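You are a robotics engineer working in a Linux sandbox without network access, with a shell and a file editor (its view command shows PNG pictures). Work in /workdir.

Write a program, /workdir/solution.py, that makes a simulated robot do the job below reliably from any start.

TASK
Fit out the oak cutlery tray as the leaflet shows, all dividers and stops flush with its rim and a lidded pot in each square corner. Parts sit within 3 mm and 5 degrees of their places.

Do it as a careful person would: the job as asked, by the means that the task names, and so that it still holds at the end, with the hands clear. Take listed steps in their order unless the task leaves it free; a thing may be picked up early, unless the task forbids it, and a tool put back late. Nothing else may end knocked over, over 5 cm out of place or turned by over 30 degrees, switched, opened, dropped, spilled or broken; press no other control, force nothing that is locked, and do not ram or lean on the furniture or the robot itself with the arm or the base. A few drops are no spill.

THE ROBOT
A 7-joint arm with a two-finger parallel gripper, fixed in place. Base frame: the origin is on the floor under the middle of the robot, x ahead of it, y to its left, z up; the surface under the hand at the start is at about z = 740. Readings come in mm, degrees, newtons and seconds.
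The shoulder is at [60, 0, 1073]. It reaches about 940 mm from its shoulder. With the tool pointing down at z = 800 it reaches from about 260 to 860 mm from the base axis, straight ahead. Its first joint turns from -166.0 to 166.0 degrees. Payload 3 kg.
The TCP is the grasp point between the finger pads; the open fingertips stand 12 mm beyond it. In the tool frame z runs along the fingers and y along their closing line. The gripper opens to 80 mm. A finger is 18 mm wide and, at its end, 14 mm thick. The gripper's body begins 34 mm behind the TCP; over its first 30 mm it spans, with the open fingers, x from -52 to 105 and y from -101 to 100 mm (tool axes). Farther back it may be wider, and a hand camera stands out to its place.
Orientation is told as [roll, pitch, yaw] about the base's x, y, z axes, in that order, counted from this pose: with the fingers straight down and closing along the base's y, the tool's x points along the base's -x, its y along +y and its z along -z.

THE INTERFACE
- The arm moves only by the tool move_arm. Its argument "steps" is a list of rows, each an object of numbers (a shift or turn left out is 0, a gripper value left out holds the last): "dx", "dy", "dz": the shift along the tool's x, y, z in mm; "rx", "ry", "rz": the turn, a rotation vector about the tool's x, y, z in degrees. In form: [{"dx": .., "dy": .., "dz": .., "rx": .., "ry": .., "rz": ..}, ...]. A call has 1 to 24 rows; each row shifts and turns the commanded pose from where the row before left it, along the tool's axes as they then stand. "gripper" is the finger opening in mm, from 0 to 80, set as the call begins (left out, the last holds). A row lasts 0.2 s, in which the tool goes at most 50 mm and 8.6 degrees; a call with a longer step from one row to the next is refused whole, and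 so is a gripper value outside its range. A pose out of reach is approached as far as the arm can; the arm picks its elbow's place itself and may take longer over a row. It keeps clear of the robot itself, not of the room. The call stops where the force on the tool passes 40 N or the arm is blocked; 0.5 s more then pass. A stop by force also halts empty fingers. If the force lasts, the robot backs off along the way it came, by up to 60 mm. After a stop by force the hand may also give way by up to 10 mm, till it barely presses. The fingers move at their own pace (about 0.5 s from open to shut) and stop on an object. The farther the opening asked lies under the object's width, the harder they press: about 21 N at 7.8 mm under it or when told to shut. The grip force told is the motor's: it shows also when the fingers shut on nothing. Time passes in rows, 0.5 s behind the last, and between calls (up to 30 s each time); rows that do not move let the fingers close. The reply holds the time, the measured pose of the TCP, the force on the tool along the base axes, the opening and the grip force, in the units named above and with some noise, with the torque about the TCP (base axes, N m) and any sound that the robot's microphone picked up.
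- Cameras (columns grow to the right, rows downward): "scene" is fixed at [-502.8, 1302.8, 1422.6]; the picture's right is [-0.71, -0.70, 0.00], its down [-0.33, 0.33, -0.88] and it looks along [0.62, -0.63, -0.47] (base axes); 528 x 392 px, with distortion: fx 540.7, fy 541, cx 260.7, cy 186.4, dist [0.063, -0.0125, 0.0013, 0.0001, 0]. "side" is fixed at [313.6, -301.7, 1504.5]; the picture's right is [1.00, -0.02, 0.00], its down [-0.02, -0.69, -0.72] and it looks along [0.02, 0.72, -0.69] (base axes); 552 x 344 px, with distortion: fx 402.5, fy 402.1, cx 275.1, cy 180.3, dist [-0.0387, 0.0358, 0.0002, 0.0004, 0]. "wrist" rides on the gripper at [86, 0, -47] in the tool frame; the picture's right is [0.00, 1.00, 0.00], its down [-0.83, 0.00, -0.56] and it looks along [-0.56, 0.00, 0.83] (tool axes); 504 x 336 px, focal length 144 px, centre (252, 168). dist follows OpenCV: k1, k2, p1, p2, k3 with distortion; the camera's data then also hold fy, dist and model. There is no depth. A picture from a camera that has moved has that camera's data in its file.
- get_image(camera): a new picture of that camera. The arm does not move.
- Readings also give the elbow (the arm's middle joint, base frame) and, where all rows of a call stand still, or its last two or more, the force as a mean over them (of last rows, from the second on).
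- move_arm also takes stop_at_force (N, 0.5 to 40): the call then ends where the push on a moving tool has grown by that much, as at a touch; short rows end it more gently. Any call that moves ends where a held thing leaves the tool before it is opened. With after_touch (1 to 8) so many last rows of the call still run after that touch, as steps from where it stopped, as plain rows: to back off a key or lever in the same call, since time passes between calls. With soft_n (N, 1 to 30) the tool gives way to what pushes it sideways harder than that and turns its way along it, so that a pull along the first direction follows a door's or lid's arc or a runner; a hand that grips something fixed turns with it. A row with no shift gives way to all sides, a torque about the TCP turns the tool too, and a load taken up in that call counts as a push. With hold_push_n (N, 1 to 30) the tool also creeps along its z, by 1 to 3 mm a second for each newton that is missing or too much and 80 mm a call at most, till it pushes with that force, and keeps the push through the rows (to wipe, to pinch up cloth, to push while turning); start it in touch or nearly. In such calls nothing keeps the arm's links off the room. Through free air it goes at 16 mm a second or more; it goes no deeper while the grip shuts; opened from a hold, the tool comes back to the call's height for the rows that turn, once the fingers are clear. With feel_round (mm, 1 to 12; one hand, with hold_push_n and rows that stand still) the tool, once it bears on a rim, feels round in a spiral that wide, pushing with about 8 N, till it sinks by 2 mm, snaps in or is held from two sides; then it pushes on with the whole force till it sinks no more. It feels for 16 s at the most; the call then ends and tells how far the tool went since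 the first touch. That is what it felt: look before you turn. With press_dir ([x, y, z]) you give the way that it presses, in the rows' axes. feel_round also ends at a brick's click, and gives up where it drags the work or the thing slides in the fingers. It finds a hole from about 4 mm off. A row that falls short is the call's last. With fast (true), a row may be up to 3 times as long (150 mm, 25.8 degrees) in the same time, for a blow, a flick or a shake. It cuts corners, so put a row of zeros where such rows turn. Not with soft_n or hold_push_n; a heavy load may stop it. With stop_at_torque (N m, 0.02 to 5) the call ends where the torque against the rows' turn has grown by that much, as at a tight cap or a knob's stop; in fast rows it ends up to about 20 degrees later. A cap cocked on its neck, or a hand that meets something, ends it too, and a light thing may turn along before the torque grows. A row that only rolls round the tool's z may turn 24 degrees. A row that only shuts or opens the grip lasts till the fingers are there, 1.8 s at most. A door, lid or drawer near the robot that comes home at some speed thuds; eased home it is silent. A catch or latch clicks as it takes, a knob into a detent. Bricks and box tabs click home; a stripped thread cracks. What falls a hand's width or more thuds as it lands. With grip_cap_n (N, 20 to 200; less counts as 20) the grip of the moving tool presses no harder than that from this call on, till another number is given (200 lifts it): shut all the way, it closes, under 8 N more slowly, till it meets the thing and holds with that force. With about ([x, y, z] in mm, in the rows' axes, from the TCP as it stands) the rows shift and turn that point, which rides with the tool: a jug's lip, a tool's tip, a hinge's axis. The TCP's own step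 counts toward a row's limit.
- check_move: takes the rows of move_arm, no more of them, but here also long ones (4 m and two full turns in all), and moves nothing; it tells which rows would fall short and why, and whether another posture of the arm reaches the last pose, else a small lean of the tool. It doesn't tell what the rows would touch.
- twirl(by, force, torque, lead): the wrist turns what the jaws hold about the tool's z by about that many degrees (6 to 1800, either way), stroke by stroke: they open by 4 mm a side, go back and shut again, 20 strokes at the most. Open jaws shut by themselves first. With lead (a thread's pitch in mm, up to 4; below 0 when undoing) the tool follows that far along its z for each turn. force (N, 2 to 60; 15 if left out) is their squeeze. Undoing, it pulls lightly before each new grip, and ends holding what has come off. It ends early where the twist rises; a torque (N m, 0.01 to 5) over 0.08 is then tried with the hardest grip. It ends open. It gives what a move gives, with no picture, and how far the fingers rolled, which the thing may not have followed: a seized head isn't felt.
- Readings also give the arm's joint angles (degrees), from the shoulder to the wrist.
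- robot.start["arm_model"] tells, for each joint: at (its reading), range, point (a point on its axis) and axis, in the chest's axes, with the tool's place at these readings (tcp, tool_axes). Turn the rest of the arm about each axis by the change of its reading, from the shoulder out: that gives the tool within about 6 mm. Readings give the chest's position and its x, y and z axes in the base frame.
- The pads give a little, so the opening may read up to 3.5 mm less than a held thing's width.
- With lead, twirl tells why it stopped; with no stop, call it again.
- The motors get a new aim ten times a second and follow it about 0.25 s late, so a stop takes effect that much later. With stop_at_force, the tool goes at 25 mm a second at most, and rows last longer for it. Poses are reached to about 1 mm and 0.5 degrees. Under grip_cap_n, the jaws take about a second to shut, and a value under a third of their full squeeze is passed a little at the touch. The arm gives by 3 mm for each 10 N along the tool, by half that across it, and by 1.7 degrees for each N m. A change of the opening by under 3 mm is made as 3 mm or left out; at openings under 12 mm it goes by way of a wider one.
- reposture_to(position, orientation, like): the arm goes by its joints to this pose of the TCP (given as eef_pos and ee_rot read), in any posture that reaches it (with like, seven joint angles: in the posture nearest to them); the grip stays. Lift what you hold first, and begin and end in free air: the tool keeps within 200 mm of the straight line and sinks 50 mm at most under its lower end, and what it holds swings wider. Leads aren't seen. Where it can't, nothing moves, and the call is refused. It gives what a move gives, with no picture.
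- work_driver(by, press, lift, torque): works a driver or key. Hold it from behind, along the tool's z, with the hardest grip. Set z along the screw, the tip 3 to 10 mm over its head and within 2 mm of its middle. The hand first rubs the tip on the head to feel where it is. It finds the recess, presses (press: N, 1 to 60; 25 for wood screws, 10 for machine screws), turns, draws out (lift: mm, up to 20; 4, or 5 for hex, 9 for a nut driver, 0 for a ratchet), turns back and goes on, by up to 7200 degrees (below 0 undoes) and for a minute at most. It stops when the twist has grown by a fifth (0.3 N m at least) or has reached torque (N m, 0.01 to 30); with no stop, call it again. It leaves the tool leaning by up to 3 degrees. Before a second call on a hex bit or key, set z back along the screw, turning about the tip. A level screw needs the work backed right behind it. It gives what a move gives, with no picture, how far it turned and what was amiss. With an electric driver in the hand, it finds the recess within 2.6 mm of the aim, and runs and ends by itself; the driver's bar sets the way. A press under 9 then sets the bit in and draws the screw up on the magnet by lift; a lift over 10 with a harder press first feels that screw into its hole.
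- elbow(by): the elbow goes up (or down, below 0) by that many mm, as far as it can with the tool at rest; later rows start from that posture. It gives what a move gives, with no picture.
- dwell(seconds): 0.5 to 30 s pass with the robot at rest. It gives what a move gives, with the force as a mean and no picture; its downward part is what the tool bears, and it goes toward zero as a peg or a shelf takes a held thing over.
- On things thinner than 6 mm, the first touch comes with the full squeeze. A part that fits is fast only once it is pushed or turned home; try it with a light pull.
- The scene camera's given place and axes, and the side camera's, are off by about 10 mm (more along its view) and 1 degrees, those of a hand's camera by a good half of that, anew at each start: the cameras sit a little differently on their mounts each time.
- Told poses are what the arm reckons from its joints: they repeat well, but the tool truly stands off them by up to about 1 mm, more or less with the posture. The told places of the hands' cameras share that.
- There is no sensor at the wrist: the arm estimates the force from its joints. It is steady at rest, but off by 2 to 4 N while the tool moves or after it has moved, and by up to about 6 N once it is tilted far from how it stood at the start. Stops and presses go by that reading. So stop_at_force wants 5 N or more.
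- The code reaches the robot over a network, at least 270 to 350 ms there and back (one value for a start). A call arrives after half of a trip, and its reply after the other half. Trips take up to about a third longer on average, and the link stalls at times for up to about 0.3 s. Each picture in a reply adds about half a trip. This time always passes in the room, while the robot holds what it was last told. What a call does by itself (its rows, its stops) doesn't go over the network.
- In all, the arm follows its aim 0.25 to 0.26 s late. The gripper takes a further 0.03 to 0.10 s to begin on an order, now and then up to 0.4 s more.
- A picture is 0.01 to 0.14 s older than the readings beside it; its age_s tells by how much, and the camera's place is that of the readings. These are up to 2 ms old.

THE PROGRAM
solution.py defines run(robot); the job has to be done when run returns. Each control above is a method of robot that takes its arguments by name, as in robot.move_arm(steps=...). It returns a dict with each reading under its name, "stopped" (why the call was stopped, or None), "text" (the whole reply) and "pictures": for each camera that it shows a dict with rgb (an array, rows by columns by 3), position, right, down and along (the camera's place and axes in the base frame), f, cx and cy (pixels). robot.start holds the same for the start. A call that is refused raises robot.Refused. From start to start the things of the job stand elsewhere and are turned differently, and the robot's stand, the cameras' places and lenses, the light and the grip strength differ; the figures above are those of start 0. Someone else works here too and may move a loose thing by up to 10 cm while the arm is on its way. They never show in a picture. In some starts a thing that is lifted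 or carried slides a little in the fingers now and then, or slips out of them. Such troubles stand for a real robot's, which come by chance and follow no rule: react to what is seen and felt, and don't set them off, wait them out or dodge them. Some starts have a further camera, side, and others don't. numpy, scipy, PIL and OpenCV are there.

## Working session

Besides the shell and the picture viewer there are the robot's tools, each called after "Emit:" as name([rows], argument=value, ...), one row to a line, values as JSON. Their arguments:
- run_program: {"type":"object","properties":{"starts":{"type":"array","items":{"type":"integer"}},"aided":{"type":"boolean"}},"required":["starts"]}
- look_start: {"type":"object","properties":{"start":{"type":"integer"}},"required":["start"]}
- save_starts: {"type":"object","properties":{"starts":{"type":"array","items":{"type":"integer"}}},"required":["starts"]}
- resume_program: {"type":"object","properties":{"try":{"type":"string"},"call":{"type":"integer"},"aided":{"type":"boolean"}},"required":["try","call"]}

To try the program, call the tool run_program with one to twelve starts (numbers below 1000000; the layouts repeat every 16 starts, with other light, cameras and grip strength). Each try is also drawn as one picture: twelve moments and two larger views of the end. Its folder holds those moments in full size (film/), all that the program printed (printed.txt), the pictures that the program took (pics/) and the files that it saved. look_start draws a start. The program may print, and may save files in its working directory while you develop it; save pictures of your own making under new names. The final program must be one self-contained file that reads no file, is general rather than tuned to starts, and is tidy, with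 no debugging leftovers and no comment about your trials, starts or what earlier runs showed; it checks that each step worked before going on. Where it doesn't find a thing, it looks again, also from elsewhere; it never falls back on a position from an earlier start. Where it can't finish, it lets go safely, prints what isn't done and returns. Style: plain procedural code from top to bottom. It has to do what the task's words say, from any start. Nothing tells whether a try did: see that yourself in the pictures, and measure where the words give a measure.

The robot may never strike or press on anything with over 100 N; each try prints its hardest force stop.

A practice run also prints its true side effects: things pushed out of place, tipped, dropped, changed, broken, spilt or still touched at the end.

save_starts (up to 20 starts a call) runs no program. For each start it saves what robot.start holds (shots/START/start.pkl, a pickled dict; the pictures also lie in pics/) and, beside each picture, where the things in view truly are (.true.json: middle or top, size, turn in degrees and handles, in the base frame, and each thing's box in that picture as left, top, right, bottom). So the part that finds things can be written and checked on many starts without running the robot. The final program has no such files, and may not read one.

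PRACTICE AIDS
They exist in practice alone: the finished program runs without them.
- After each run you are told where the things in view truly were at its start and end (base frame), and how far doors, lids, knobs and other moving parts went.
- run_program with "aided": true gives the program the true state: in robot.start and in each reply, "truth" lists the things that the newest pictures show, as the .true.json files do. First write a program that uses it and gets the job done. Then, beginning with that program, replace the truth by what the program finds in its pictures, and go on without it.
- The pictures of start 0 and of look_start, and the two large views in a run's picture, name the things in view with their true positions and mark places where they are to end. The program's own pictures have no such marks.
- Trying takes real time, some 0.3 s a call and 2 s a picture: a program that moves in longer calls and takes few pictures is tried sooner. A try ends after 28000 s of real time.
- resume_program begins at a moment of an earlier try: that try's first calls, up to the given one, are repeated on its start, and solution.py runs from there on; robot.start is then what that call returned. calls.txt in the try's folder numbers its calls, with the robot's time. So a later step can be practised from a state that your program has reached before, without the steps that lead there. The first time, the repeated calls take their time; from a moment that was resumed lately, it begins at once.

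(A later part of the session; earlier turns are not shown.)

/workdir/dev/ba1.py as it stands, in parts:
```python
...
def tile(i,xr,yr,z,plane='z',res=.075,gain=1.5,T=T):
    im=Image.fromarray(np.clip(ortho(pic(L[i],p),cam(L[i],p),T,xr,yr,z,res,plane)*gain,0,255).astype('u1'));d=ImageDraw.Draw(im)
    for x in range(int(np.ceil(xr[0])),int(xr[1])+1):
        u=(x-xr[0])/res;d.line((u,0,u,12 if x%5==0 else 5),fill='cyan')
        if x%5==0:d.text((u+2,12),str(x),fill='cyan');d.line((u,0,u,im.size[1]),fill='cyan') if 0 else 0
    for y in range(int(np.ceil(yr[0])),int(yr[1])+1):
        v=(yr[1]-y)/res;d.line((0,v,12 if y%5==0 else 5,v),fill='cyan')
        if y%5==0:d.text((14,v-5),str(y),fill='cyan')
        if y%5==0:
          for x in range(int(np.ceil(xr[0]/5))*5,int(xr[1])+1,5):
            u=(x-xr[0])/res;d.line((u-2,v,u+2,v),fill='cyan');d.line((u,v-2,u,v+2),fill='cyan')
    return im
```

View /workdir/dev/b.png

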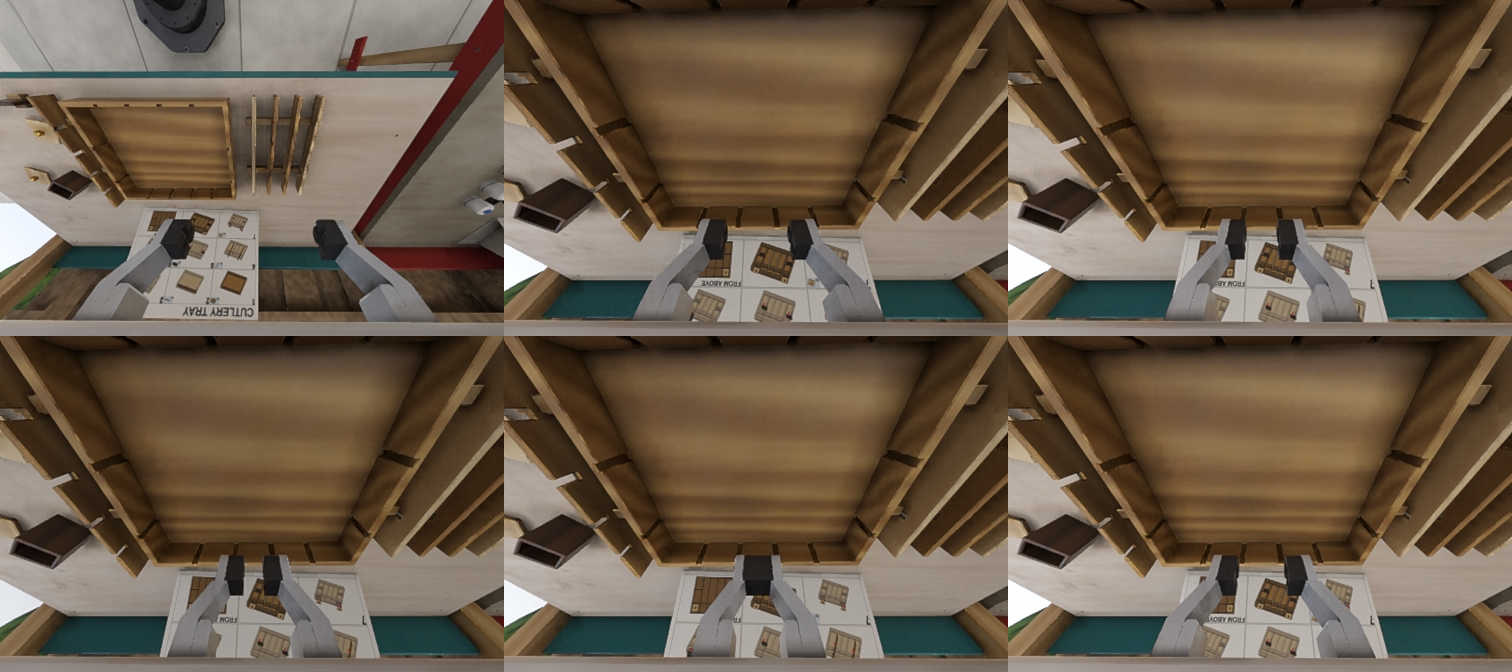

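```bash
cd /workdir; cat > dev/head2.py <<'E'
import numpy as np, cv2, pickle, time, os
from scipy.spatial.transform import Rotation as Rot
np.set_printoptions(suppress=True,linewidth=200,precision=1)
R0=np.diag([-1.,1,-1])
def rot_of(r): return Rot.from_euler('xyz',r['ee_rot'],degrees=True).as_matrix()@R0
def Rz(a): return Rot.from_euler('z',a,degrees=True).as_matrix()
def Ry(a): return Rot.from_euler('y',a,degrees=True).as_matrix()
S={};LOG=[]
def rows_to(p0,R0_,p1,R1,step=45,turn=8):
    rv=Rot.from_matrix(R0_.T@R1).as_rotvec()
    n=int(max(1,np.ceil(np.linalg.norm(p1-p0)/step),np.ceil(np.degrees(np.linalg.norm(rv))/turn)))
    rows=[];R=R0_
    for i in range(n):
        d=R.T@((p1-p0)/n); r=np.degrees(rv)/n
        rows.append(dict(dx=d[0],dy=d[1],dz=d[2],rx=r[0],ry=r[1],rz=r[2]))
        R=R@Rot.from_rotvec(rv/n).as_matrix()
    return [{k:float(v) for k,v in r.items()} for r in rows]
def init(robot):
    S['r']=robot.start;S['p']=np.array(robot.start['eef_pos']);S['R']=rot_of(robot.start)
def go(robot,p,R,step=45,say='',**kw):
    p=np.array(p,float)
    rows=rows_to(S['p'],S['R'],p,R,step)
    for i in range(0,len(rows),24):
        r=robot.move_arm(steps=rows[i:i+24],**kw)
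    S['r']=r;S['p']=p;S['R']=R
    if r['stopped']: S['p']=np.array(r['eef_pos']);S['R']=rot_of(r)
    if say or r['stopped']: print(say,p,'err',(np.array(r['eef_pos'])-p),np.degrees(Rot.from_matrix(rot_of(r)@R.T).as_rotvec()),'F',r['ft_force'],r['ft_torque'],'w',r['gripper_width'],r['gripper_force'],r['stopped'],r['time'],r.get('sound',''))
    return r
def fine(robot,p,R,arm):
    go(robot,p,R)
    for i in range(12):
        r=robot.move_arm(steps=[{}]);e=np.array(r['eef_pos'])-p;a=Rot.from_matrix(rot_of(r)@R.T).as_rotvec()[2]
        el=R.T@e
        if abs(el[1])+abs(a)*arm<.45 and abs(el[0])<.4: break
        robot.move_arm(steps=[dict(dx=2,dy=2,dz=-2,rz=1),{},dict(rz=-1),dict(dx=-2,dy=-2,dz=2)])
    print('fine',i,e,np.degrees(a))
def snap(robot,tag):
    r=robot.dwell(seconds=0.5); S['r']=r
    g=robot.get_image(camera='wrist')
    LOG.append(dict(tag=tag,r={k:v for k,v in r.items()},pic=g['pictures']['wrist'],truth=g.get('truth')))
    pickle.dump(LOG,open('log.pkl','wb'))
E
cat dev/head2.py > solution.py; cat >> solution.py <<'E'
def run(robot):
    init(robot)
    T=np.array([505.2,150,740.]); Rt=Rz(-90)
    def W(x,y,z): return T+Rt@np.array([x,y,z])
    def Y(a): return Rz(a)@R0
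    def job(name,src,ya,dst,yb,op,arm,ztop,lift,rel):
        print('==',name)
        up=np.array([0,0,1.])
        go(robot,[*S['p'][:2],900],S['R'])
        go(robot,[*src[:2],900],Y(ya),gripper=op)
        fine(robot,src+up*45,Y(ya),0);snap(robot,name+' pre')
        go(robot,src,Y(ya),say='down',stop_at_force=10)
        go(robot,src,Y(ya),say='grip',gripper=0);snap(robot,name+' gripped')
        go(robot,src+up*25,Y(ya),step=8,say='lift')
        go(robot,[*src[:2],900],Y(ya));snap(robot,name+' lifted')
        go(robot,[*dst[:2],900],Y(yb))
        fine(robot,dst+up*lift,Y(yb),arm);snap(robot,name+' above')
        for h in (lift-7,lift-15,lift/2.5,3,-3):
            r=go(robot,dst+up*h,Y(yb),step=4,say='in',stop_at_force=12)
            if r['stopped']:print(r['text'][:300]);break
        snap(robot,name+' in')
        go(robot,S['p'],S['R'],say='open',gripper=rel)
        go(robot,S['p']+up*70,S['R'],say='up');snap(robot,name+' after')
    job('cross',W(225,16,36),0,W(0,68.4,38),90,24,165,0,48,24)
    job('plain',W(-225,-13,36),0,W(32.8,0,38),0,24,135,0,48,24)
    job('housed',W(-271.7,-13-50,36),0,W(98.4,-50,38),0,24,135,0,48,24)
    job('stop',W(300,-135,36),90,W(132.2,-35,38),90,24,33,0,48,24)
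    job('pot',np.array([605,-186,740+58.]),39,W(131.2,101.2,64),0,76,28,0,48,66)
    job('lid',np.array([442,-157,740+24.]),-18,W(131.2,101.2,62-5+24),0,30,28,0,20,30)
E
```

```text
(no output)
```

Emit:
run_program(starts=[10], aided=true)

```text
start 10: the program ran to its end; ended at 455 s after 333 calls; force stops 1, the hardest at 48 N; side effects: none; picture: runs/006_start10/film.png
truly, at the start (base frame, mm): cross divider middle [521.0, -75.0, 766.0], turned 0.0 degrees; housed divider middle [492.0, 468.0, 766.0], turned -90.0 degrees; plain divider middle [492.0, 375.0, 766.0], turned -90.0 degrees; plain divider middle [492.0, 515.0, 766.0], turned -90.0 degrees; housed divider middle [492.0, 422.0, 766.0], turned -90.0 degrees; lane stop middle [370.0, -150.0, 766.0], turned -90.0 degrees; walnut pot middle [605.0, -186.0, 768.0], turned -141.0 degrees; pot lid middle [442.0, -157.0, 753.0], turned -18.0 degrees; lane stop middle [370.0, -245.0, 766.0], turned -90.0 degrees; walnut pot middle [428.0, -349.0, 768.0], turned 90.0 degrees; pot lid middle [586.0, -293.0, 753.0], turned 62.0 degrees; oak cutlery tray middle [505.0, 150.0, 765.0], turned -90.0 degrees
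truly, at the end (base frame, mm): cross divider middle [570.0, 151.0, 768.0], turned 89.0 degrees; housed divider middle [492.0, 468.0, 766.0], turned -90.0 degrees; plain divider middle [502.0, 120.0, 790.0], turned -91.0 degrees; plain divider middle [492.0, 515.0, 766.0], turned -90.0 degrees; housed divider middle [501.0, 54.0, 796.0], turned -91.0 degrees; lane stop middle [469.0, 24.0, 809.0], turned -89.0 degrees; walnut pot middle [599.0, 19.0, 800.0], turned 179.0 degrees; pot lid middle [684.0, 43.0, 753.0], turned 2.0 degrees; lane stop middle [370.0, -245.0, 766.0], turned -90.0 degrees; walnut pot middle [428.0, -349.0, 768.0], turned 90.0 degrees; pot lid middle [586.0, -293.0, 753.0], turned 62.0 degrees; oak cutlery tray middle [502.0, 152.0, 765.0], turned -91.0 degrees; leaflet middle [839.0, 181.0, 873.0], turned -93.0 degrees
6] [-0.6 -0.2 -0.2] F [0.8, -1.2, -1.1] [0.07, 0.15, -0.05] w 55.4 19.6 None 332.2 
fine 11 [ 0.1  1.3 -0.8] -0.2013072707815139
in [606.4  18.8 845. ] err [-0.2  0.8  3.5] [-0.5 -0.5 -0.2] F [-1.0, -1.7, 0.7] [0.09, 0.16, 0.15] w 55.4 19.7 stopped in row 2: the force on the tool changed by as much as was asked; the commanded pose now lies on the row's line, as far along as the tool got 375.1 
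time: 375.1
eef_pos: [606.2, 19.6, 848.5]
ee_rot: [-0.5, -0.5, -0.2]
ft_force: [-1.0, -1.7, 0.7]
ft_torque: [0.09, 0.16, 0.15]
gripper_width: 55.4
gripper_force: 19.7
joint angles: [56.7, 34.6, -53.5, 125.6, 43.8, 40.4, -27.0]
elbow: [235.9, 148.1, 1305.1]
joints allow a turn about the tool's z of: 
open [606.2  19.6 848.5] err [0.2 0.  0.3] [-0.2  0.3 -0.1] F [-0.9, -1.1, 0.0] [0.01, 0.15, 0.14] w 66.4 0.0 None 378.3 
up [606.2  19.6 918.5] err [ 0.5  0.7 -0.2] [-0.2  0.2 -0. ] F [0.7, 0.0, -0.3] [0.08, 0.19, 0.08] w 66.4 0.1 None 379.6 
== lid
fine 3 [-0.1  0.5  1.8] -0.09973794676443007
down [ 442. -157.  764.] err [-0.1  0.7  1.2] [-0.2  0.3 -0.1] F [-0.5, -0.3, 0.0] [-0.12, 0.16, 0.01] w 30.4 0.0 None 400.1 
grip [ 442. -157.  764.] err [-0.2  0.6  1.3] [-0.3  0.2 -0.1] F [-0.5, -0.2, 0.0] [-0.11, 0.17, 0.03] w 13.0 20.2 None 401.4 
lift [ 442. -157.  789.] err [-0.7  0.6  1.2] [-0.2  0.3 -0.1] F [-0.6, -1.6, -1.4] [-0.02, 0.07, -0.04] w 13.0 19.7 None 405.0 
 [606.4  18.8 841. ] err [ 5.   1.5 21.7] [ 0.1 -0.1 -0.1] F [-0.4, 0.6, 4.6] [-0.11, 0.16, -0.02] w 13.2 19.8 stopped in row 2: the force on the tool passed its limit at 48 N (the readings are from after the stop); the commanded pose is now the measured one 412.1 
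fine 11 [ 4.9  1.4 21.7] -0.30017415215328874
in [606.4  18.8 834. ] err [ 4.4  0.8 28.7] [ 0.   0.3 -0.3] F [-0.4, -1.8, 1.4] [0.09, 0.25, 0.14] w 13.0 20.3 stopped in row 3: the force on the tool changed by as much as was asked; the commanded pose now lies on the row's line, as far along as the tool got 448.5 
time: 448.5
eef_pos: [610.8, 19.6, 862.7]
ee_rot: [0.0, 0.3, -0.3]
ft_force: [-0.4, -1.8, 1.4]
ft_torque: [0.09, 0.25, 0.14]
gripper_width: 13.0
gripper_force: 20.3
joint angles: [53.7, 31.2, -51.3, 124.8, 37.8, 41.3, -23.3]
elbow: [234.9, 129.0, 1316.9]
joints allow a turn about the tool's z of: [1
open [610.8  19.6 862.7] err [0.4 0.2 0.6] [ 0.1 -0.1 -0. ] F [0.7, -1.5, 0.5] [0.09, 0.24, 0.08] w 30.0 0.1 None 451.7 
up [610.8  19.6 932.7] err [-0.6 -0.4  0. ] [-0.  -0.1 -0. ] F [0.1, -1.0, -0.6] [0.39, 0.2, 0.02] w 30.0 0.0 None 453.1
```

```bash
cd /workdir; grep -v -E '^(time|eef|ee_|ft_|gripper|joint|elbow)' runs/006_start10/printed.txt | cut -c1-190 | head -56; python3 -c "
from PIL import Image
import pickle
L=pickle.load(open('runs/006_start10/log.pkl','rb'))
print([l['tag'] for l in L])
for l in L[:12]: print(l['tag'],[(t['name'],t['centre'],t['yaw'],t['tilt']) for t in l['truth'] if 'tray' in t['name'] or 'cross' in t['name']] if isinstance(l['truth'],list) else l['truth'])
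for j in range(0,len(L),12):
  M=Image.new('RGB',(504*3,336*4))
  for i,l in enumerate(L[j:j+12]): M.paste(Image.fromarray(l['pic']['rgb']),((i%3)*504,(i//3)*336))
  M.save(f'dev/b{j//12}.png')
"
```

```text
== cross
fine 0 [-0.3  0.2  0.1] 0.09999997461521117
down [521.2 -75.  776. ] err [-0.4  0.4 -0.3] [-0.1 -0.   0.1] F [-1.5, -0.1, 0.4] [-0.04, -0.04, 0.13] w 23.8 0.1 None 11.7 
grip [521.2 -75.  776. ] err [-0.5  0.7 -0.2] [-0.1 -0.1  0.1] F [-1.1, 0.0, 0.5] [-0.05, -0.05, 0.12] w 8.0 20.1 None 13.0 
lift [521.2 -75.  801. ] err [-0.7  0.1 -0.4] [-0.1 -0.   0.1] F [0.7, -0.3, -1.8] [-0.08, 0.28, 0.0] w 8.0 19.7 None 16.6 
fine 1 [-0.3  0.2 -0.4] 3.180546607691959e-15
in [573.6 150.  819. ] err [-0.3  0.2 -0.3] [-0.1 -0.1  0. ] F [0.3, -1.4, 0.0] [0.15, 0.16, 0.29] w 8.0 19.9 None 31.5 
in [573.6 150.  811. ] err [-0.2  0.4  0.1] [-0.1  0.   0. ] F [-0.8, -1.6, 0.3] [0.23, 0.02, 0.24] w 8.0 20.2 None 32.8 
in [573.6 150.  797.2] err [-0.1 -0.   0. ] [-0.1  0.   0. ] F [0.0, -0.7, 0.1] [-0.13, 0.1, 0.12] w 8.0 20.1 None 34.5 
in [573.6 150.  781. ] err [-0.1  0.3  0.4] [0. 0. 0.] F [0.4, -1.2, -1.8] [0.15, 0.31, -0.09] w 8.0 20.0 None 36.3 
in [573.6 150.  775. ] err [-0.1  0.1  2.7] [ 0.  -0.1  0.1] F [-1.0, -1.4, 5.6] [0.26, 0.37, 0.08] w 8.0 20.0 None 37.6 
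open [573.6 150.  775. ] err [-0.1  0.1  2.6] [0. 0. 0.] F [0.8, -0.5, 0.0] [0.07, 0.33, -0.01] w 23.9 0.1 None 41.2 
up [573.6 150.  845. ] err [-0.4 -0.2  0.2] [0. 0. 0.] F [0.4, 0.0, -1.1] [-0.02, 0.24, -0.09] w 23.9 0.0 None 42.5 
== plain
fine 5 [-0.2  0.3  0.5] 0.0
down [492.2 375.  776. ] err [-0.4  0.1  0.6] [-0.2  0.   0. ] F [-1.5, -2.2, 0.4] [0.41, 0.03, 0.09] w 23.9 0.0 None 69.5 
grip [492.2 375.  776. ] err [-0.5  0.1  0.7] [-0.2  0.   0. ] F [-1.5, -2.3, 0.7] [0.4, 0.1, 0.12] w 8.0 20.0 None 70.8 
lift [492.2 375.  801. ] err [-1.1  0.5  0.1] [-0.3  0.1  0. ] F [0.3, -0.2, -1.0] [-0.11, 0.19, 0.02] w 8.0 20.3 None 74.4 
fine 5 [0.3 0.2 0.8] 0.10000000000000002
in [505.2 117.2 819. ] err [0.3 0.4 0.7] [ 0.  -0.2  0.1] F [-0.5, -1.3, -0.5] [0.03, 0.04, -0.07] w 8.0 20.2 None 100.7 
in [505.2 117.2 811. ] err [0.2 0.3 1.2] [ 0.  -0.3  0.1] F [-4.7, 0.4, 1.7] [-0.06, -0.17, 0.09] w 8.0 19.9 None 101.9 
in [505.2 117.2 797.2] err [-0.8  0.3  7.4] [-0.1 -0.3  0.1] F [0.1, -1.1, -0.4] [-0.01, 0.04, 0.03] w 8.0 20.2 stopped in row 4: the force on the tool changed by as much as was asked; the c
open [504.4 117.5 804.6] err [ 1.4 -0.2  0. ] [0. 0. 0.] F [-0.2, -0.8, 0.1] [-0.11, 0.02, 0.05] w 23.9 0.0 None 106.7 
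up [504.4 117.5 874.6] err [ 0.8 -0.4  0.5] [0. 0. 0.] F [-1.5, -0.2, 0.2] [-0.06, 0.07, 0.07] w 23.9 0.0 None 107.9 
== housed
fine 11 [1.5 0.3 1.1] -0.09973794676442864
down [442.2 421.7 776. ] err [1.  0.7 1.5] [-0.1  0.2 -0.1] F [-0.2, -2.0, 0.7] [0.15, 0.02, 0.14] w 23.9 0.1 None 153.5 
grip [442.2 421.7 776. ] err [1.  0.5 1.4] [-0.1  0.2 -0.1] F [-0.1, -2.2, 0.7] [0.15, -0.03, 0.15] w 8.0 20.2 None 154.7 
lift [442.2 421.7 801. ] err [ 1.2 -0.1  1. ] [-0.1  0.3 -0.1] F [0.8, -0.1, -0.4] [-0.09, 0.2, -0.07] w 8.0 19.9 None 158.3 
fine 1 [0.3 0.2 0.2] -0.09930136060458743
in [455.2  51.6 819. ] err [1.  0.4 1.3] [ 0.1  0.3 -0.1] F [2.3, -1.2, 1.1] [0.26, 0.36, 0.16] w 8.0 20.1 None 172.5 
in [455.2  51.6 811. ] err [1.6 0.3 2.6] [ 0.1  0.2 -0.1] F [4.9, 0.0, 3.4] [0.3, 0.28, 0.04] w 8.0 20.4 None 173.8 
in [455.2  51.6 797.2] err [ 2.5  0.6 15.1] [ 0.   0.  -0.2] F [1.1, -2.5, 3.5] [0.16, 0.02, 0.05] w 8.0 20.1 stopped in row 3: the force on the tool changed by as much as was asked; the com
open [457.7  52.2 812.3] err [-1.5 -0.1  0.1] [0. 0. 0.] F [-0.5, -0.5, 0.1] [0.2, 0.12, 0.08] w 23.9 0.0 None 178.9 
up [457.7  52.2 882.3] err [-2.2 -0.2 -0.8] [ 0.   0.  -0.1] F [0.0, -1.0, -0.1] [0.16, 0.25, 0.03] w 23.9 0.0 None 180.1 
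== stop
fine 11 [-1.8 -1.  -0.8] 0.20017427907739788
down [ 370.2 -150.   776. ] err [-1.5 -0.9 -0.7] [0.1 0.2 0.4] F [0.1, -0.2, -0.5] [0.07, 0.06, -0.01] w 23.9 0.0 None 225.7 
grip [ 370.2 -150.   776. ] err [-1.  -1.  -0.4] [0.1 0.1 0.3] F [3.2, -1.4, 0.2] [0.16, 0.04, -0.04] w 8.0 19.9 None 227.1 
lift [ 370.2 -150.   801. ] err [-1.8 -0.9 -0.7] [0.1 0.2 0.3] F [-0.6, -1.1, 0.2] [0.04, 0.08, -0.03] w 8.0 20.0 None 230.7 
fine 11 [-2.3 -0.7 -0.7] 0.3005226087702114
in [470.2  17.8 819. ] err [-2.1 -0.8  0.1] [0.3 0.3 0.4] F [-1.3, -3.6, 4.3] [0.24, 0.01, 0.17] w 8.0 20.2 None 276.2 
in [470.2  17.8 811. ] err [-2.1 -1.4  6.6] [0.7 0.4 0.4] F [0.5, -3.1, 2.9] [0.03, 0.07, 0.34] w 8.0 19.8 stopped in row 2: the force on the tool changed by as much as was asked; the comman
open [468.1  16.4 817.6] err [-0.3  0.1  0.3] [-0.2 -0.3 -0.2] F [-0.7, -1.2, -0.2] [-0.15, -0.01, 0.33] w 23.9 0.0 None 281.4 
up [468.1  16.4 887.6] err [-0.6  1.9 -0.8] [-0.5  0.1 -0.2] F [-0.1, -0.6, -1.6] [0.08, 0.08, 0.14] w 23.9 0.1 None 282.8 
== pot
fine 11 [-1.1  1.6  1.4] -0.19895077166849692
down [ 605. -186.  798.] err [-0.2  0.7  1.4] [-0.6 -0.2 -0.2] F [-1.5, -0.5, -1.6] [0.14, 0.05, 0.04] w 76.2 0.0 None 326.9 
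grip [ 605. -186.  798.] err [-0.3  0.8  1.5] [-0.5 -0.2 -0.2] F [-1.7, -0.5, -1.7] [0.13, 0.04, 0.04] w 55.4 19.9 None 328.7 
lift [ 605. -186.  823.] err [-0.8  0.7  1.6] [-0.6 -0.2 -0.2] F [0.8, -1.2, -1.1] [0.07, 0.15, -0.05] w 55.4 19.6 None 332.2 
fine 11 [ 0.1  1.3 -0.8] -0.2013072707815139
in [606.4  18.8 845. ] err [-0.2  0.8  3.5] [-0.5 -0.5 -0.2] F [-1.0, -1.7, 0.7] [0.09, 0.16, 0.15] w 55.4 19.7 stopped in row 2: the force on the tool changed by as much as was asked; the c
open [606.2  19.6 848.5] err [0.2 0.  0.3] [-0.2  0.3 -0.1] F [-0.9, -1.1, 0.0] [0.01, 0.15, 0.14] w 66.4 0.0 None 378.3 
up [606.2  19.6 918.5] err [ 0.5  0.7 -0.2] [-0.2  0.2 -0. ] F [0.7, 0.0, -0.3] [0.08, 0.19, 0.08] w 66.4 0.1 None 379.6 
== lid
fine 3 [-0.1  0.5  1.8] -0.09973794676443007
['cross pre', 'cross gripped', 'cross lifted', 'cross above', 'cross in', 'cross after', 'plain pre', 'plain gripped', 'plain lifted', 'plain above', 'plain in', 'plain after', 'housed pre', 'housed gripped', 'housed lifted', 'housed above', 'housed in', 'housed after', 'stop pre', 'stop gripped', 'stop lifted', 'stop above', 'stop in', 'stop after', 'pot pre', 'pot gripped', 'pot lifted', 'pot above', 'pot in', 'pot after', 'lid pre', 'lid gripped', 'lid lifted', 'lid above', 'lid in', 'lid after']
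cross pre [('cross divider', [521.0, -75.0, 766.0], 0.0, 0), ('oak cutlery tray', [505.0, 150.0, 765.0], -90.0, 0)]
cross gripped [('cross divider', [521.0, -75.0, 766.0], 0.0, 0), ('oak cutlery tray', [505.0, 150.0, 765.0], -90.0, 0)]
cross lifted [('cross divider', [521.0, -75.0, 890.0], 0.0, 0), ('oak cutlery tray', [505.0, 150.0, 765.0], -90.0, 0)]
cross above [('cross divider', [573.0, 150.0, 816.0], 90.0, 0), ('oak cutlery tray', [505.0, 150.0, 765.0], -90.0, 0)]
cross in [('cross divider', [573.0, 151.0, 768.0], 90.0, 0), ('oak cutlery tray', [505.0, 150.0, 765.0], -90.0, 0)]
cross after [('cross divider', [573.0, 151.0, 768.0], 90.0, 0), ('oak cutlery tray', [505.0, 150.0, 765.0], -90.0, 0)]
plain pre [('cross divider', [573.0, 151.0, 768.0], 90.0, 0), ('oak cutlery tray', [505.0, 150.0, 765.0], -90.0, 0)]
plain gripped [('cross divider', [573.0, 151.0, 768.0], 90.0, 0), ('oak cutlery tray', [505.0, 150.0, 765.0], -90.0, 0)]
plain lifted [('cross divider', [573.0, 151.0, 768.0], 90.0, 0), ('oak cutlery tray', [505.0, 150.0, 765.0], -90.0, 0)]
plain above [('cross divider', [573.0, 151.0, 768.0], 90.0, 0), ('oak cutlery tray', [505.0, 150.0, 765.0], -90.0, 0)]
plain in [('cross divider', [575.0, 151.0, 768.0], 90.0, 0), ('oak cutlery tray', [506.0, 150.0, 765.0], -90.0, 0)]
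plain after [('cross divider', [575.0, 151.0, 768.0], 90.0, 0), ('oak cutlery tray', [506.0, 150.0, 765.0], -90.0, 0)]
```

View /workdir/dev/b0.png

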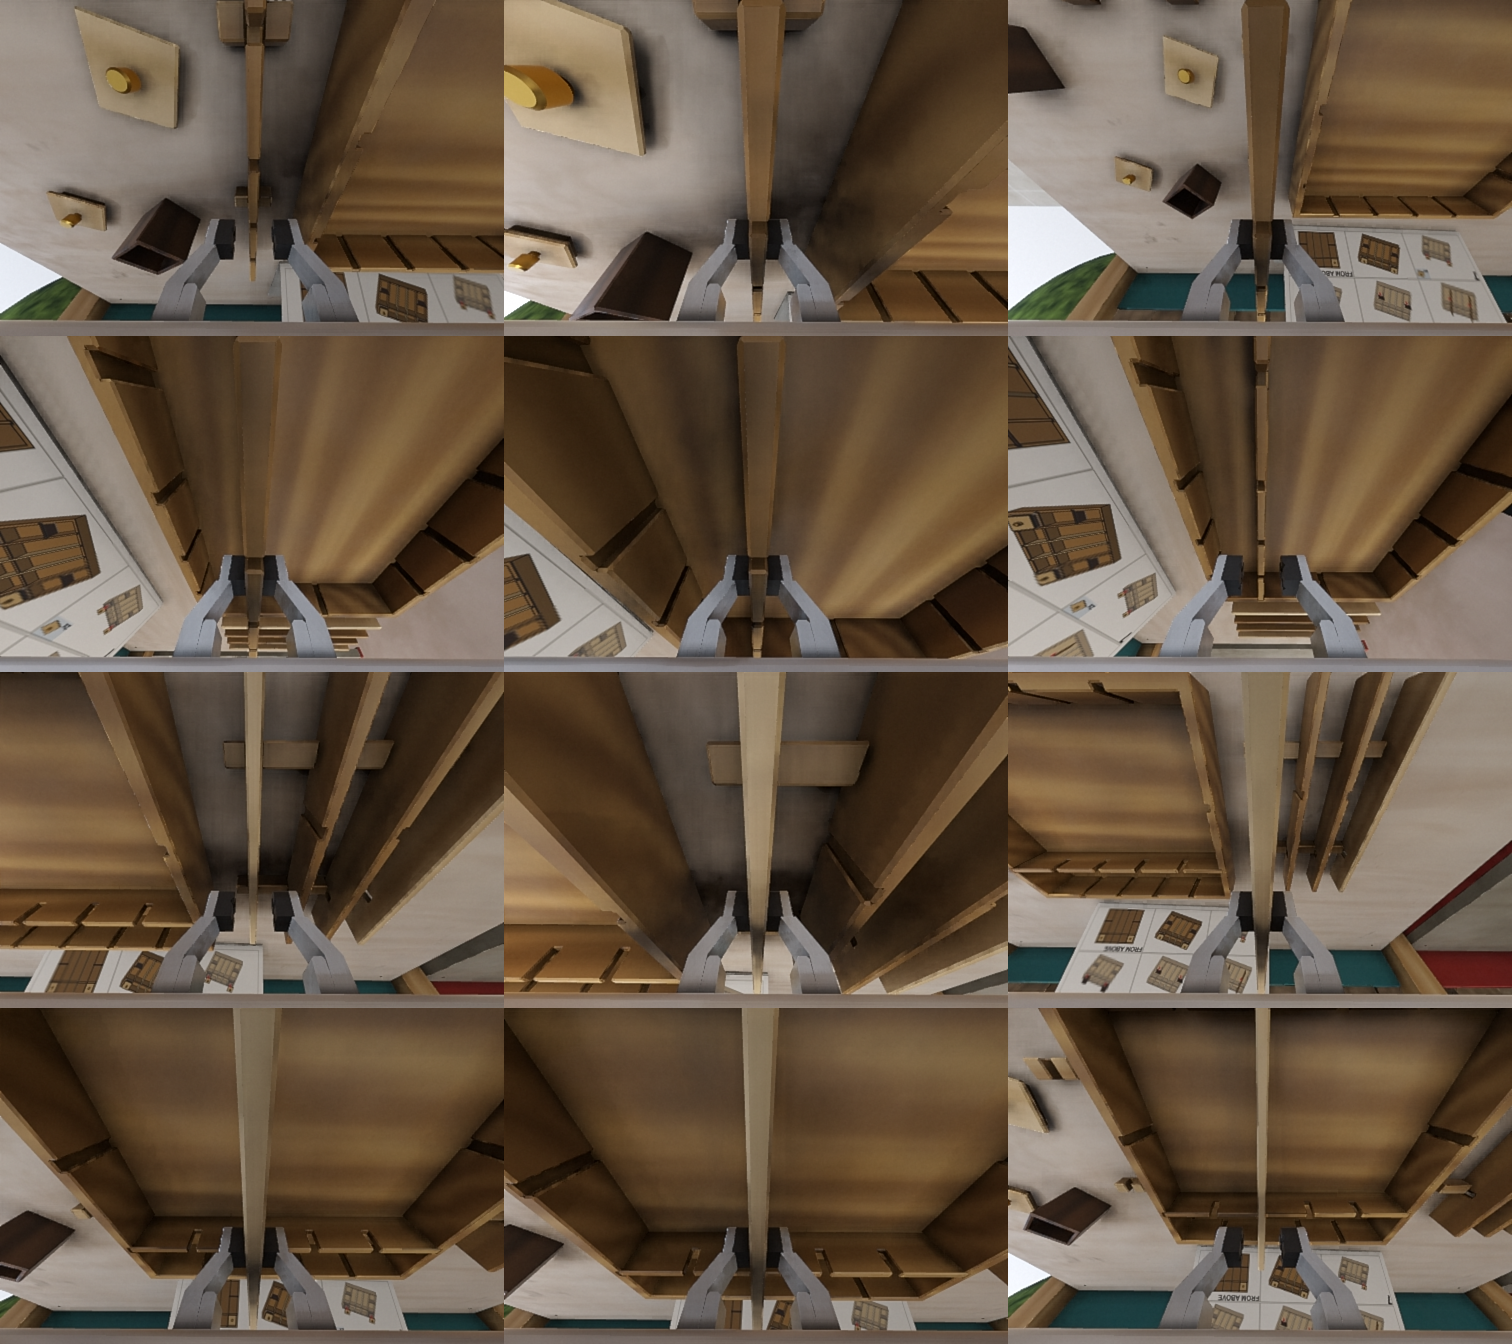

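```bash
cd /workdir; awk '$2>72 && $2<112' runs/006_start10/calls.txt | tr '\n' ';'; echo; grep -A14 'stopped in row 4' runs/006_start10/printed.txt | head -3 | cut -c1-400
```

```text
51 72.1 s dwell;52 72.5 s get_image;53 74.4 s move_arm;54 75.8 s move_arm;55 77.1 s dwell;56 77.5 s get_image;57 80.5 s move_arm;58 81.8 s move_arm;59 83.7 s move_arm;60 85.3 s move_arm;61 86.4 s move_arm;62 88.1 s move_arm;63 89.1 s move_arm;64 90.9 s move_arm;65 91.9 s move_arm;66 93.7 s move_arm;67 94.8 s move_arm;68 96.5 s move_arm;69 97.5 s move_arm;70 98.9 s dwell;71 99.2 s get_image;72 100.7 s move_arm;73 101.9 s move_arm;74 103.5 s move_arm;75 104.9 s dwell;76 105.3 s get_image;77 106.7 s move_arm;78 107.9 s move_arm;79 109.3 s dwell;80 109.7 s get_image;81 110.9 s move_arm;
in [505.2 117.2 797.2] err [-0.8  0.3  7.4] [-0.1 -0.3  0.1] F [0.1, -1.1, -0.4] [-0.01, 0.04, 0.03] w 8.0 20.2 stopped in row 4: the force on the tool changed by as much as was asked; the commanded pose now lies on the row's line, as far along as the tool got 103.5 
time: 103.5
eef_pos: [504.4, 117.5, 804.6]
```

View /workdir/dev/b2.png

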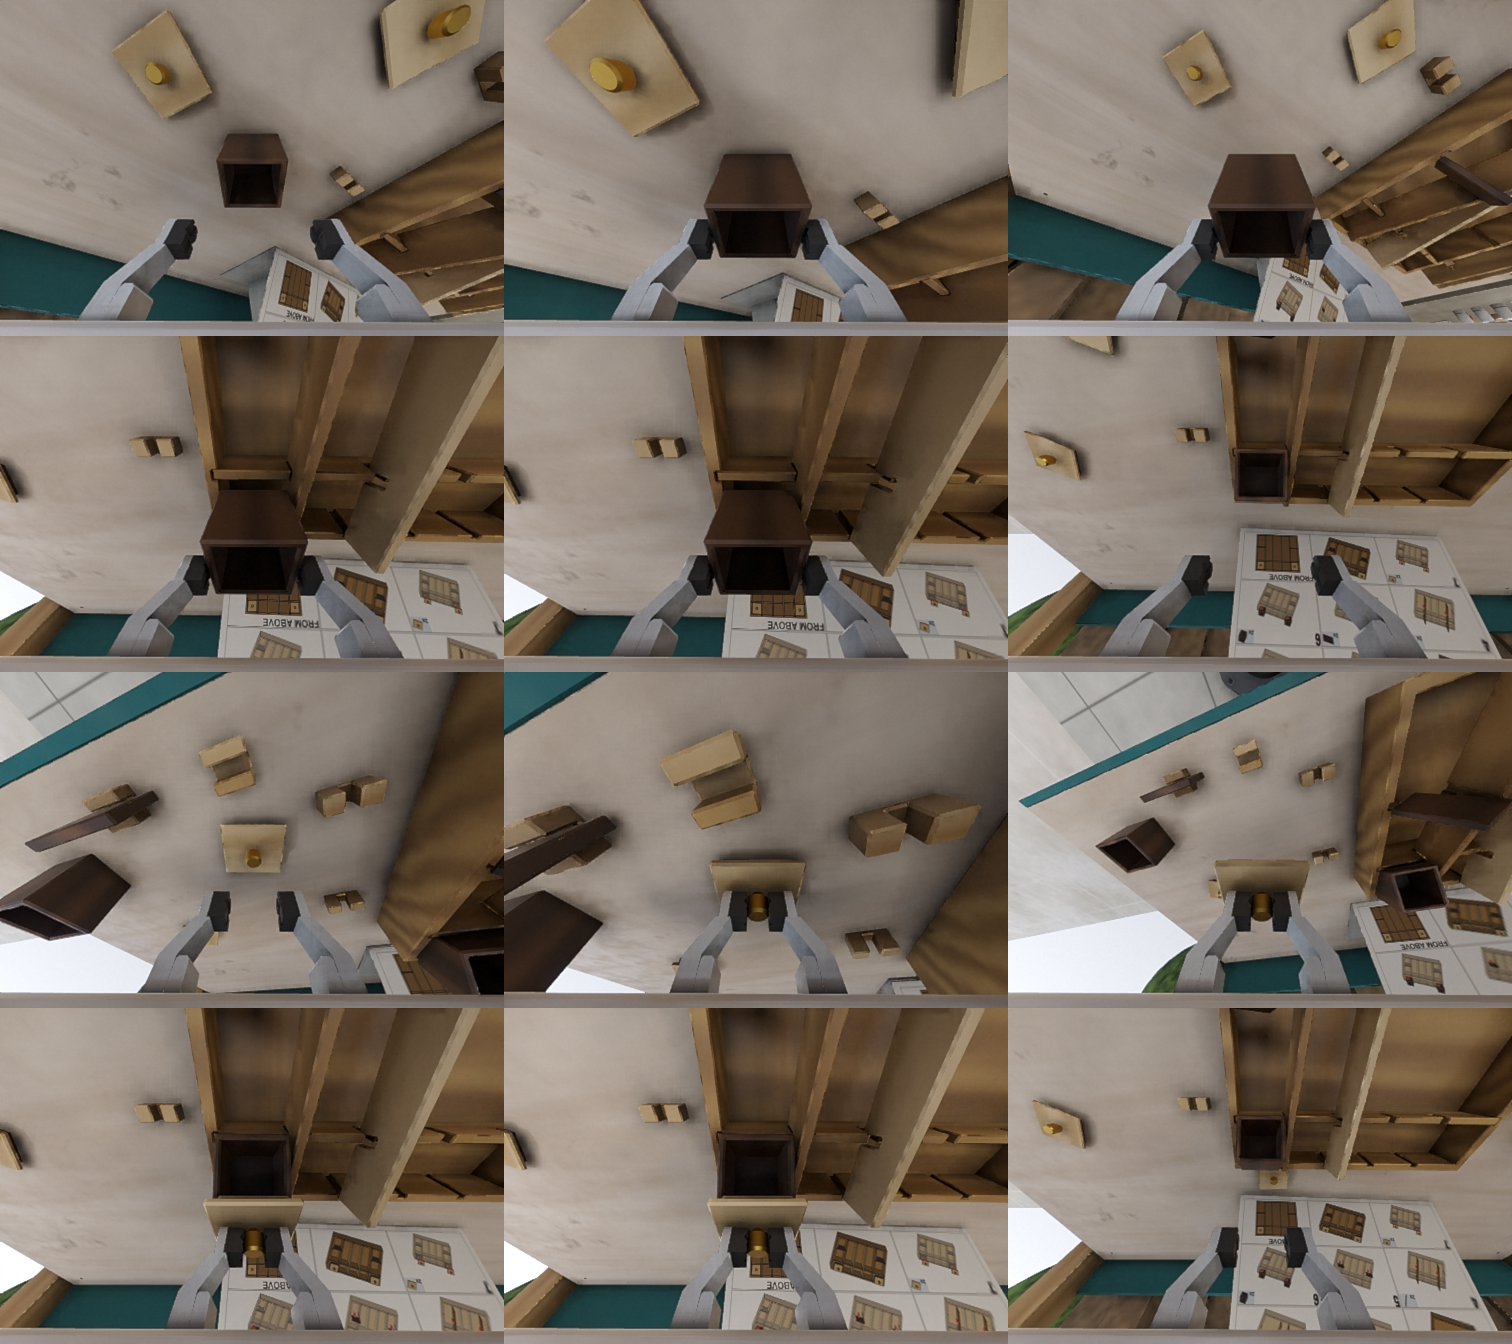

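```bash
cd /workdir; cat dev/head2.py > solution.py; cat >> solution.py <<'E'
def run(robot):
    r=robot.dwell(seconds=.5); S['p']=np.array(r['eef_pos']);S['R']=R0
    T=np.array([505.2,150,740.]); Rt=Rz(-90)
    def W(x,y,z): return T+Rt@np.array([x,y,z])
    up=np.array([0,0,1.]);ex=np.array([1.,0,0])
    p=S['p'].copy();p[2]=803
    def tr(r): print('     ',[(t['name'][:5],t['centre'],t['tilt']) for t in r['truth'] if t['centre'][1]>100 and t['centre'][1]<160])
    for dx in (0,.7,1.4,2.1,-.7,-1.4):
        go(robot,p+up*3+ex*dx,R0)
        r=go(robot,p-up*8+ex*dx,R0,step=2,say='try %.1f'%dx,stop_at_force=15)
        tr(robot.get_image(camera='wrist'))
    go(robot,[*p[:2],900],R0)
    q=W(225.2,-55,37)
    go(robot,[*q[:2],900],R0);go(robot,q+up*20,R0);go(robot,q,R0,step=3,say='rack',stop_at_force=8);go(robot,S['p'],R0,gripper=24);go(robot,q+up*100,R0);go(robot,q+up*100,R0,gripper=80)
    CAM=np.array([86.,0,-47])
    R=Rz(90)@Ry(-32)@R0
    for c in (W(290,13.4,100),W(285,13.4,72),W(285,-5,72),W(290,13.4,130)):
        go(robot,c-R@CAM,R,stop_at_force=8);snap(robot,'side')
E
```

```text
(no output)
```

Emit:
resume_program(try="006_start10", call=76, aided=true)

```text
start 10: the program ran to its end; ended at 160 s after 38 calls; force stops 0; side effects: none; picture: runs/007_start10/film.png
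truly, at the start (base frame, mm): cross divider middle [521.0, -75.0, 766.0], turned 0.0 degrees; housed divider middle [492.0, 468.0, 766.0], turned -90.0 degrees; plain divider middle [492.0, 375.0, 766.0], turned -90.0 degrees; plain divider middle [492.0, 515.0, 766.0], turned -90.0 degrees; housed divider middle [492.0, 422.0, 766.0], turned -90.0 degrees; lane stop middle [370.0, -150.0, 766.0], turned -90.0 degrees; walnut pot middle [605.0, -186.0, 768.0], turned -141.0 degrees; pot lid middle [442.0, -157.0, 753.0], turned -18.0 degrees; lane stop middle [370.0, -245.0, 766.0], turned -90.0 degrees; walnut pot middle [428.0, -349.0, 768.0], turned 90.0 degrees; pot lid middle [586.0, -293.0, 753.0], turned 62.0 degrees; oak cutlery tray middle [505.0, 150.0, 765.0], turned -90.0 degrees
truly, at the end (base frame, mm): cross divider middle [572.0, 150.0, 768.0], turned 90.0 degrees; housed divider middle [492.0, 468.0, 766.0], turned -90.0 degrees; plain divider middle [451.0, -75.0, 766.0], turned -90.0 degrees; plain divider middle [492.0, 515.0, 766.0], turned -90.0 degrees; housed divider middle [492.0, 422.0, 766.0], turned -90.0 degrees; lane stop middle [370.0, -150.0, 766.0], turned -90.0 degrees; walnut pot middle [605.0, -186.0, 768.0], turned -141.0 degrees; pot lid middle [442.0, -157.0, 753.0], turned -18.0 degrees; lane stop middle [370.0, -245.0, 766.0], turned -90.0 degrees; walnut pot middle [428.0, -349.0, 768.0], turned 90.0 degrees; pot lid middle [586.0, -293.0, 753.0], turned 62.0 degrees; oak cutlery tray middle [504.0, 150.0, 765.0], turned -90.0 degrees; leaflet middle [839.0, 181.0, 873.0], turned -93.0 degrees
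try 0.0 [504.3 117.6 795. ] err [0.4 0.2 6.9] [ 0.  -0.3  0.1] F [-0.7, -1.3, 2.4] [0.01, 0.0, 0.1] w 8.0 20.2 stopped in row 6: the force on the tool changed by as much as was asked; the commanded pose now lies on the row's line, as far along as the tool got 110.1 
      [('cross', [575.0, 150.0, 768.0], 0), ('plain', [507.0, 117.0, 791.0], 9), ('oak c', [506.0, 150.0, 765.0], 0)]
try 0.7 [505.  117.6 795. ] err [ 0.2 -0.1  5. ] [0.1 0.1 0.1] F [0.6, -1.2, -0.2] [0.02, -0.06, 0.1] w 8.0 19.9 stopped in row 6: the force on the tool changed by as much as was asked; the commanded pose now lies on the row's line, as far along as the tool got 114.0 
      [('cross', [575.0, 150.0, 768.0], 0), ('plain', [507.0, 117.0, 790.0], 9), ('oak c', [506.0, 150.0, 765.0], 0)]
try 1.4 [505.7 117.6 795. ] err [ 0.4 -0.3  4.7] [-0.1  0.2 -0.1] F [0.3, -0.3, -0.7] [-0.14, 0.04, 0.03] w 8.0 20.1 stopped in row 6: the force on the tool changed by as much as was asked; the commanded pose now lies on the row's line, as far along as the tool got 118.0 
      [('cross', [575.0, 150.0, 768.0], 0), ('plain', [508.0, 117.0, 790.0], 10), ('oak c', [506.0, 150.0, 765.0], 0)]
try 2.1 [506.4 117.6 795. ] err [-0.1 -0.4  5. ] [ 0.   0.2 -0.1] F [-4.6, -1.4, 12.0] [-0.05, -0.01, 0.14] w 8.0 20.5 None 121.7 
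      [('cross', [575.0, 150.0, 768.0], 0), ('plain', [508.0, 117.0, 790.0], 10), ('oak c', [506.0, 150.0, 765.0], 0)]
try -0.7 [503.6 117.6 795. ] err [ 1.  -0.4  5.8] [ 0.   0.2 -0.1] F [0.0, -1.5, 0.6] [-0.03, 0.13, 0.12] w 8.0 19.5 stopped in row 5: the force on the tool changed by as much as was asked; the commanded pose now lies on the row's line, as far along as the tool got 125.2 
      [('cross', [574.0, 150.0, 768.0], 0), ('plain', [506.0, 117.0, 791.0], 9), ('oak c', [506.0, 150.0, 765.0], 0)]
try -1.4 [502.9 117.6 795. ] err [0.1 0.5 5.3] [ 0.3 -0.3 -0.1] F [-2.5, -2.0, 12.3] [-0.03, 0.2, 0.23] w 8.0 20.3 None 128.9 
      [('cross', [573.0, 150.0, 768.0], 0), ('plain', [505.0, 118.0, 790.0], 9), ('oak c', [504.0, 150.0, 765.0], 0)]
rack [450.2 -75.2 777. ] err [-0.8  0.1  0.8] [ 0.  -0.1  0. ] F [-0.6, 0.2, 2.7] [-0.05, 0.14, 0.2] w 8.0 19.9 None 136.6
```

```bash
cd /workdir; sed -i "s/(ortho(pic(L\[i\],p),cam(L\[i\],p),T,xr,yr,z,res,plane)\*gain/(ortho(pic(L[i],p),cam(L[i],p),T,xr,yr,z,res,plane)*float(gain)/" dev/ba1.py; cat >> dev/ba1.py <<'E'
def grid(ts,cols,out):
    w=max(t.size[0] for t in ts)+4;h=max(t.size[1] for t in ts)+4
    M=Image.new('RGB',(w*cols,h*((len(ts)+cols-1)//cols)))
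    for i,t in enumerate(ts):M.paste(t,((i%cols)*w,(i//cols)*h))
    M.save(out)
E
cat dev/ba1.py > dev/t.py; cat >> dev/t.py <<'E'
L=pickle.load(open('runs/007_start10/log.pkl','rb'))
ts=[tile(i,(-5,35),(-2,34),229.2,'x',.08,1.6) for i in (1,2)]+[Image.fromarray(L[1]['pic']['rgb'])]
L=pickle.load(open('runs/006_start10/log.pkl','rb'))
def cr(i,box,k): 
    im=Image.fromarray(np.clip(L[i]['pic']['rgb']*1.5,0,255).astype('u1')).crop(box);return im.resize((int(im.size[0]*k),int(im.size[1]*k)),Image.BICUBIC)
ts+=[cr(2,(195,110,320,222),4),cr(3,(195,210,320,322),4),cr(32,(190,170,315,282),4)]
grid(ts,3,'dev/b.png')
E
python3 dev/t.py
```

```text
(no output)
```

View /workdir/dev/b.png

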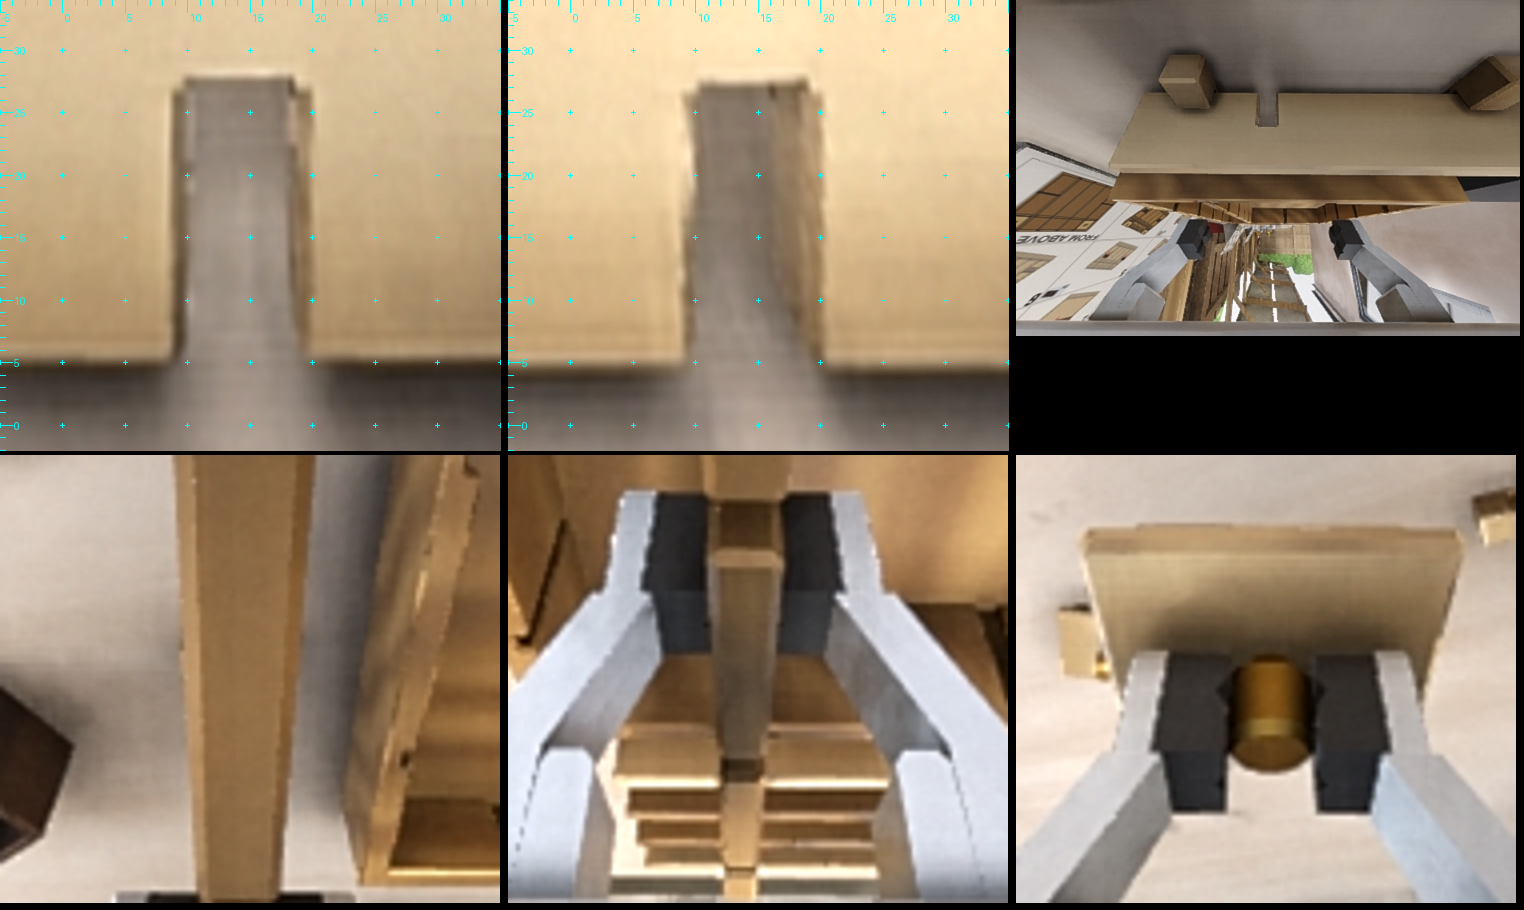

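```bash
cd /workdir; cat dev/head2.py > solution.py; cat >> solution.py <<'E'
def run(robot):
    init(robot)
    th=robot.start['truth']
    cr=[t for t in th if 'cross' in t['name']][0]
    yaw=cr['yaw']-90; Rt=Rz(yaw)
    T=np.array([*cr['centre'][:2],740.])-Rt@np.array([225.4,16,0])
    LOG.append(dict(tag='start',r=robot.start,T=T,yaw=yaw))
    CAM=np.array([86.,0,-47])
    sh=np.array([60.,0])
    def view(x,y,z,a,g):
        R=Rz(yaw+90+a)@R0
        p=T+Rt@np.array([x,y,z])-R@CAM
        d=p[:2]-sh;r=np.linalg.norm(d);p[:2]=sh+d/r*np.clip(r,340,750)
        go(robot,p,R,gripper=g);snap(robot,(x,y,z,a,g))
    go(robot,[*S['p'][:2],max(S['p'][2],1000)],S['R'])
    for v in [(0,-130,330,0,80),(0,-140,220,0,30),(-290,-130,240,0,80),(-160,-10,220,90,80),(130,0,220,90,55),(480,90,260,90,80),(460,-70,260,0,80),(250,-110,260,0,80),(260,60,260,-60,80)]:
        view(*v)
E
```

```text
(no output)
```

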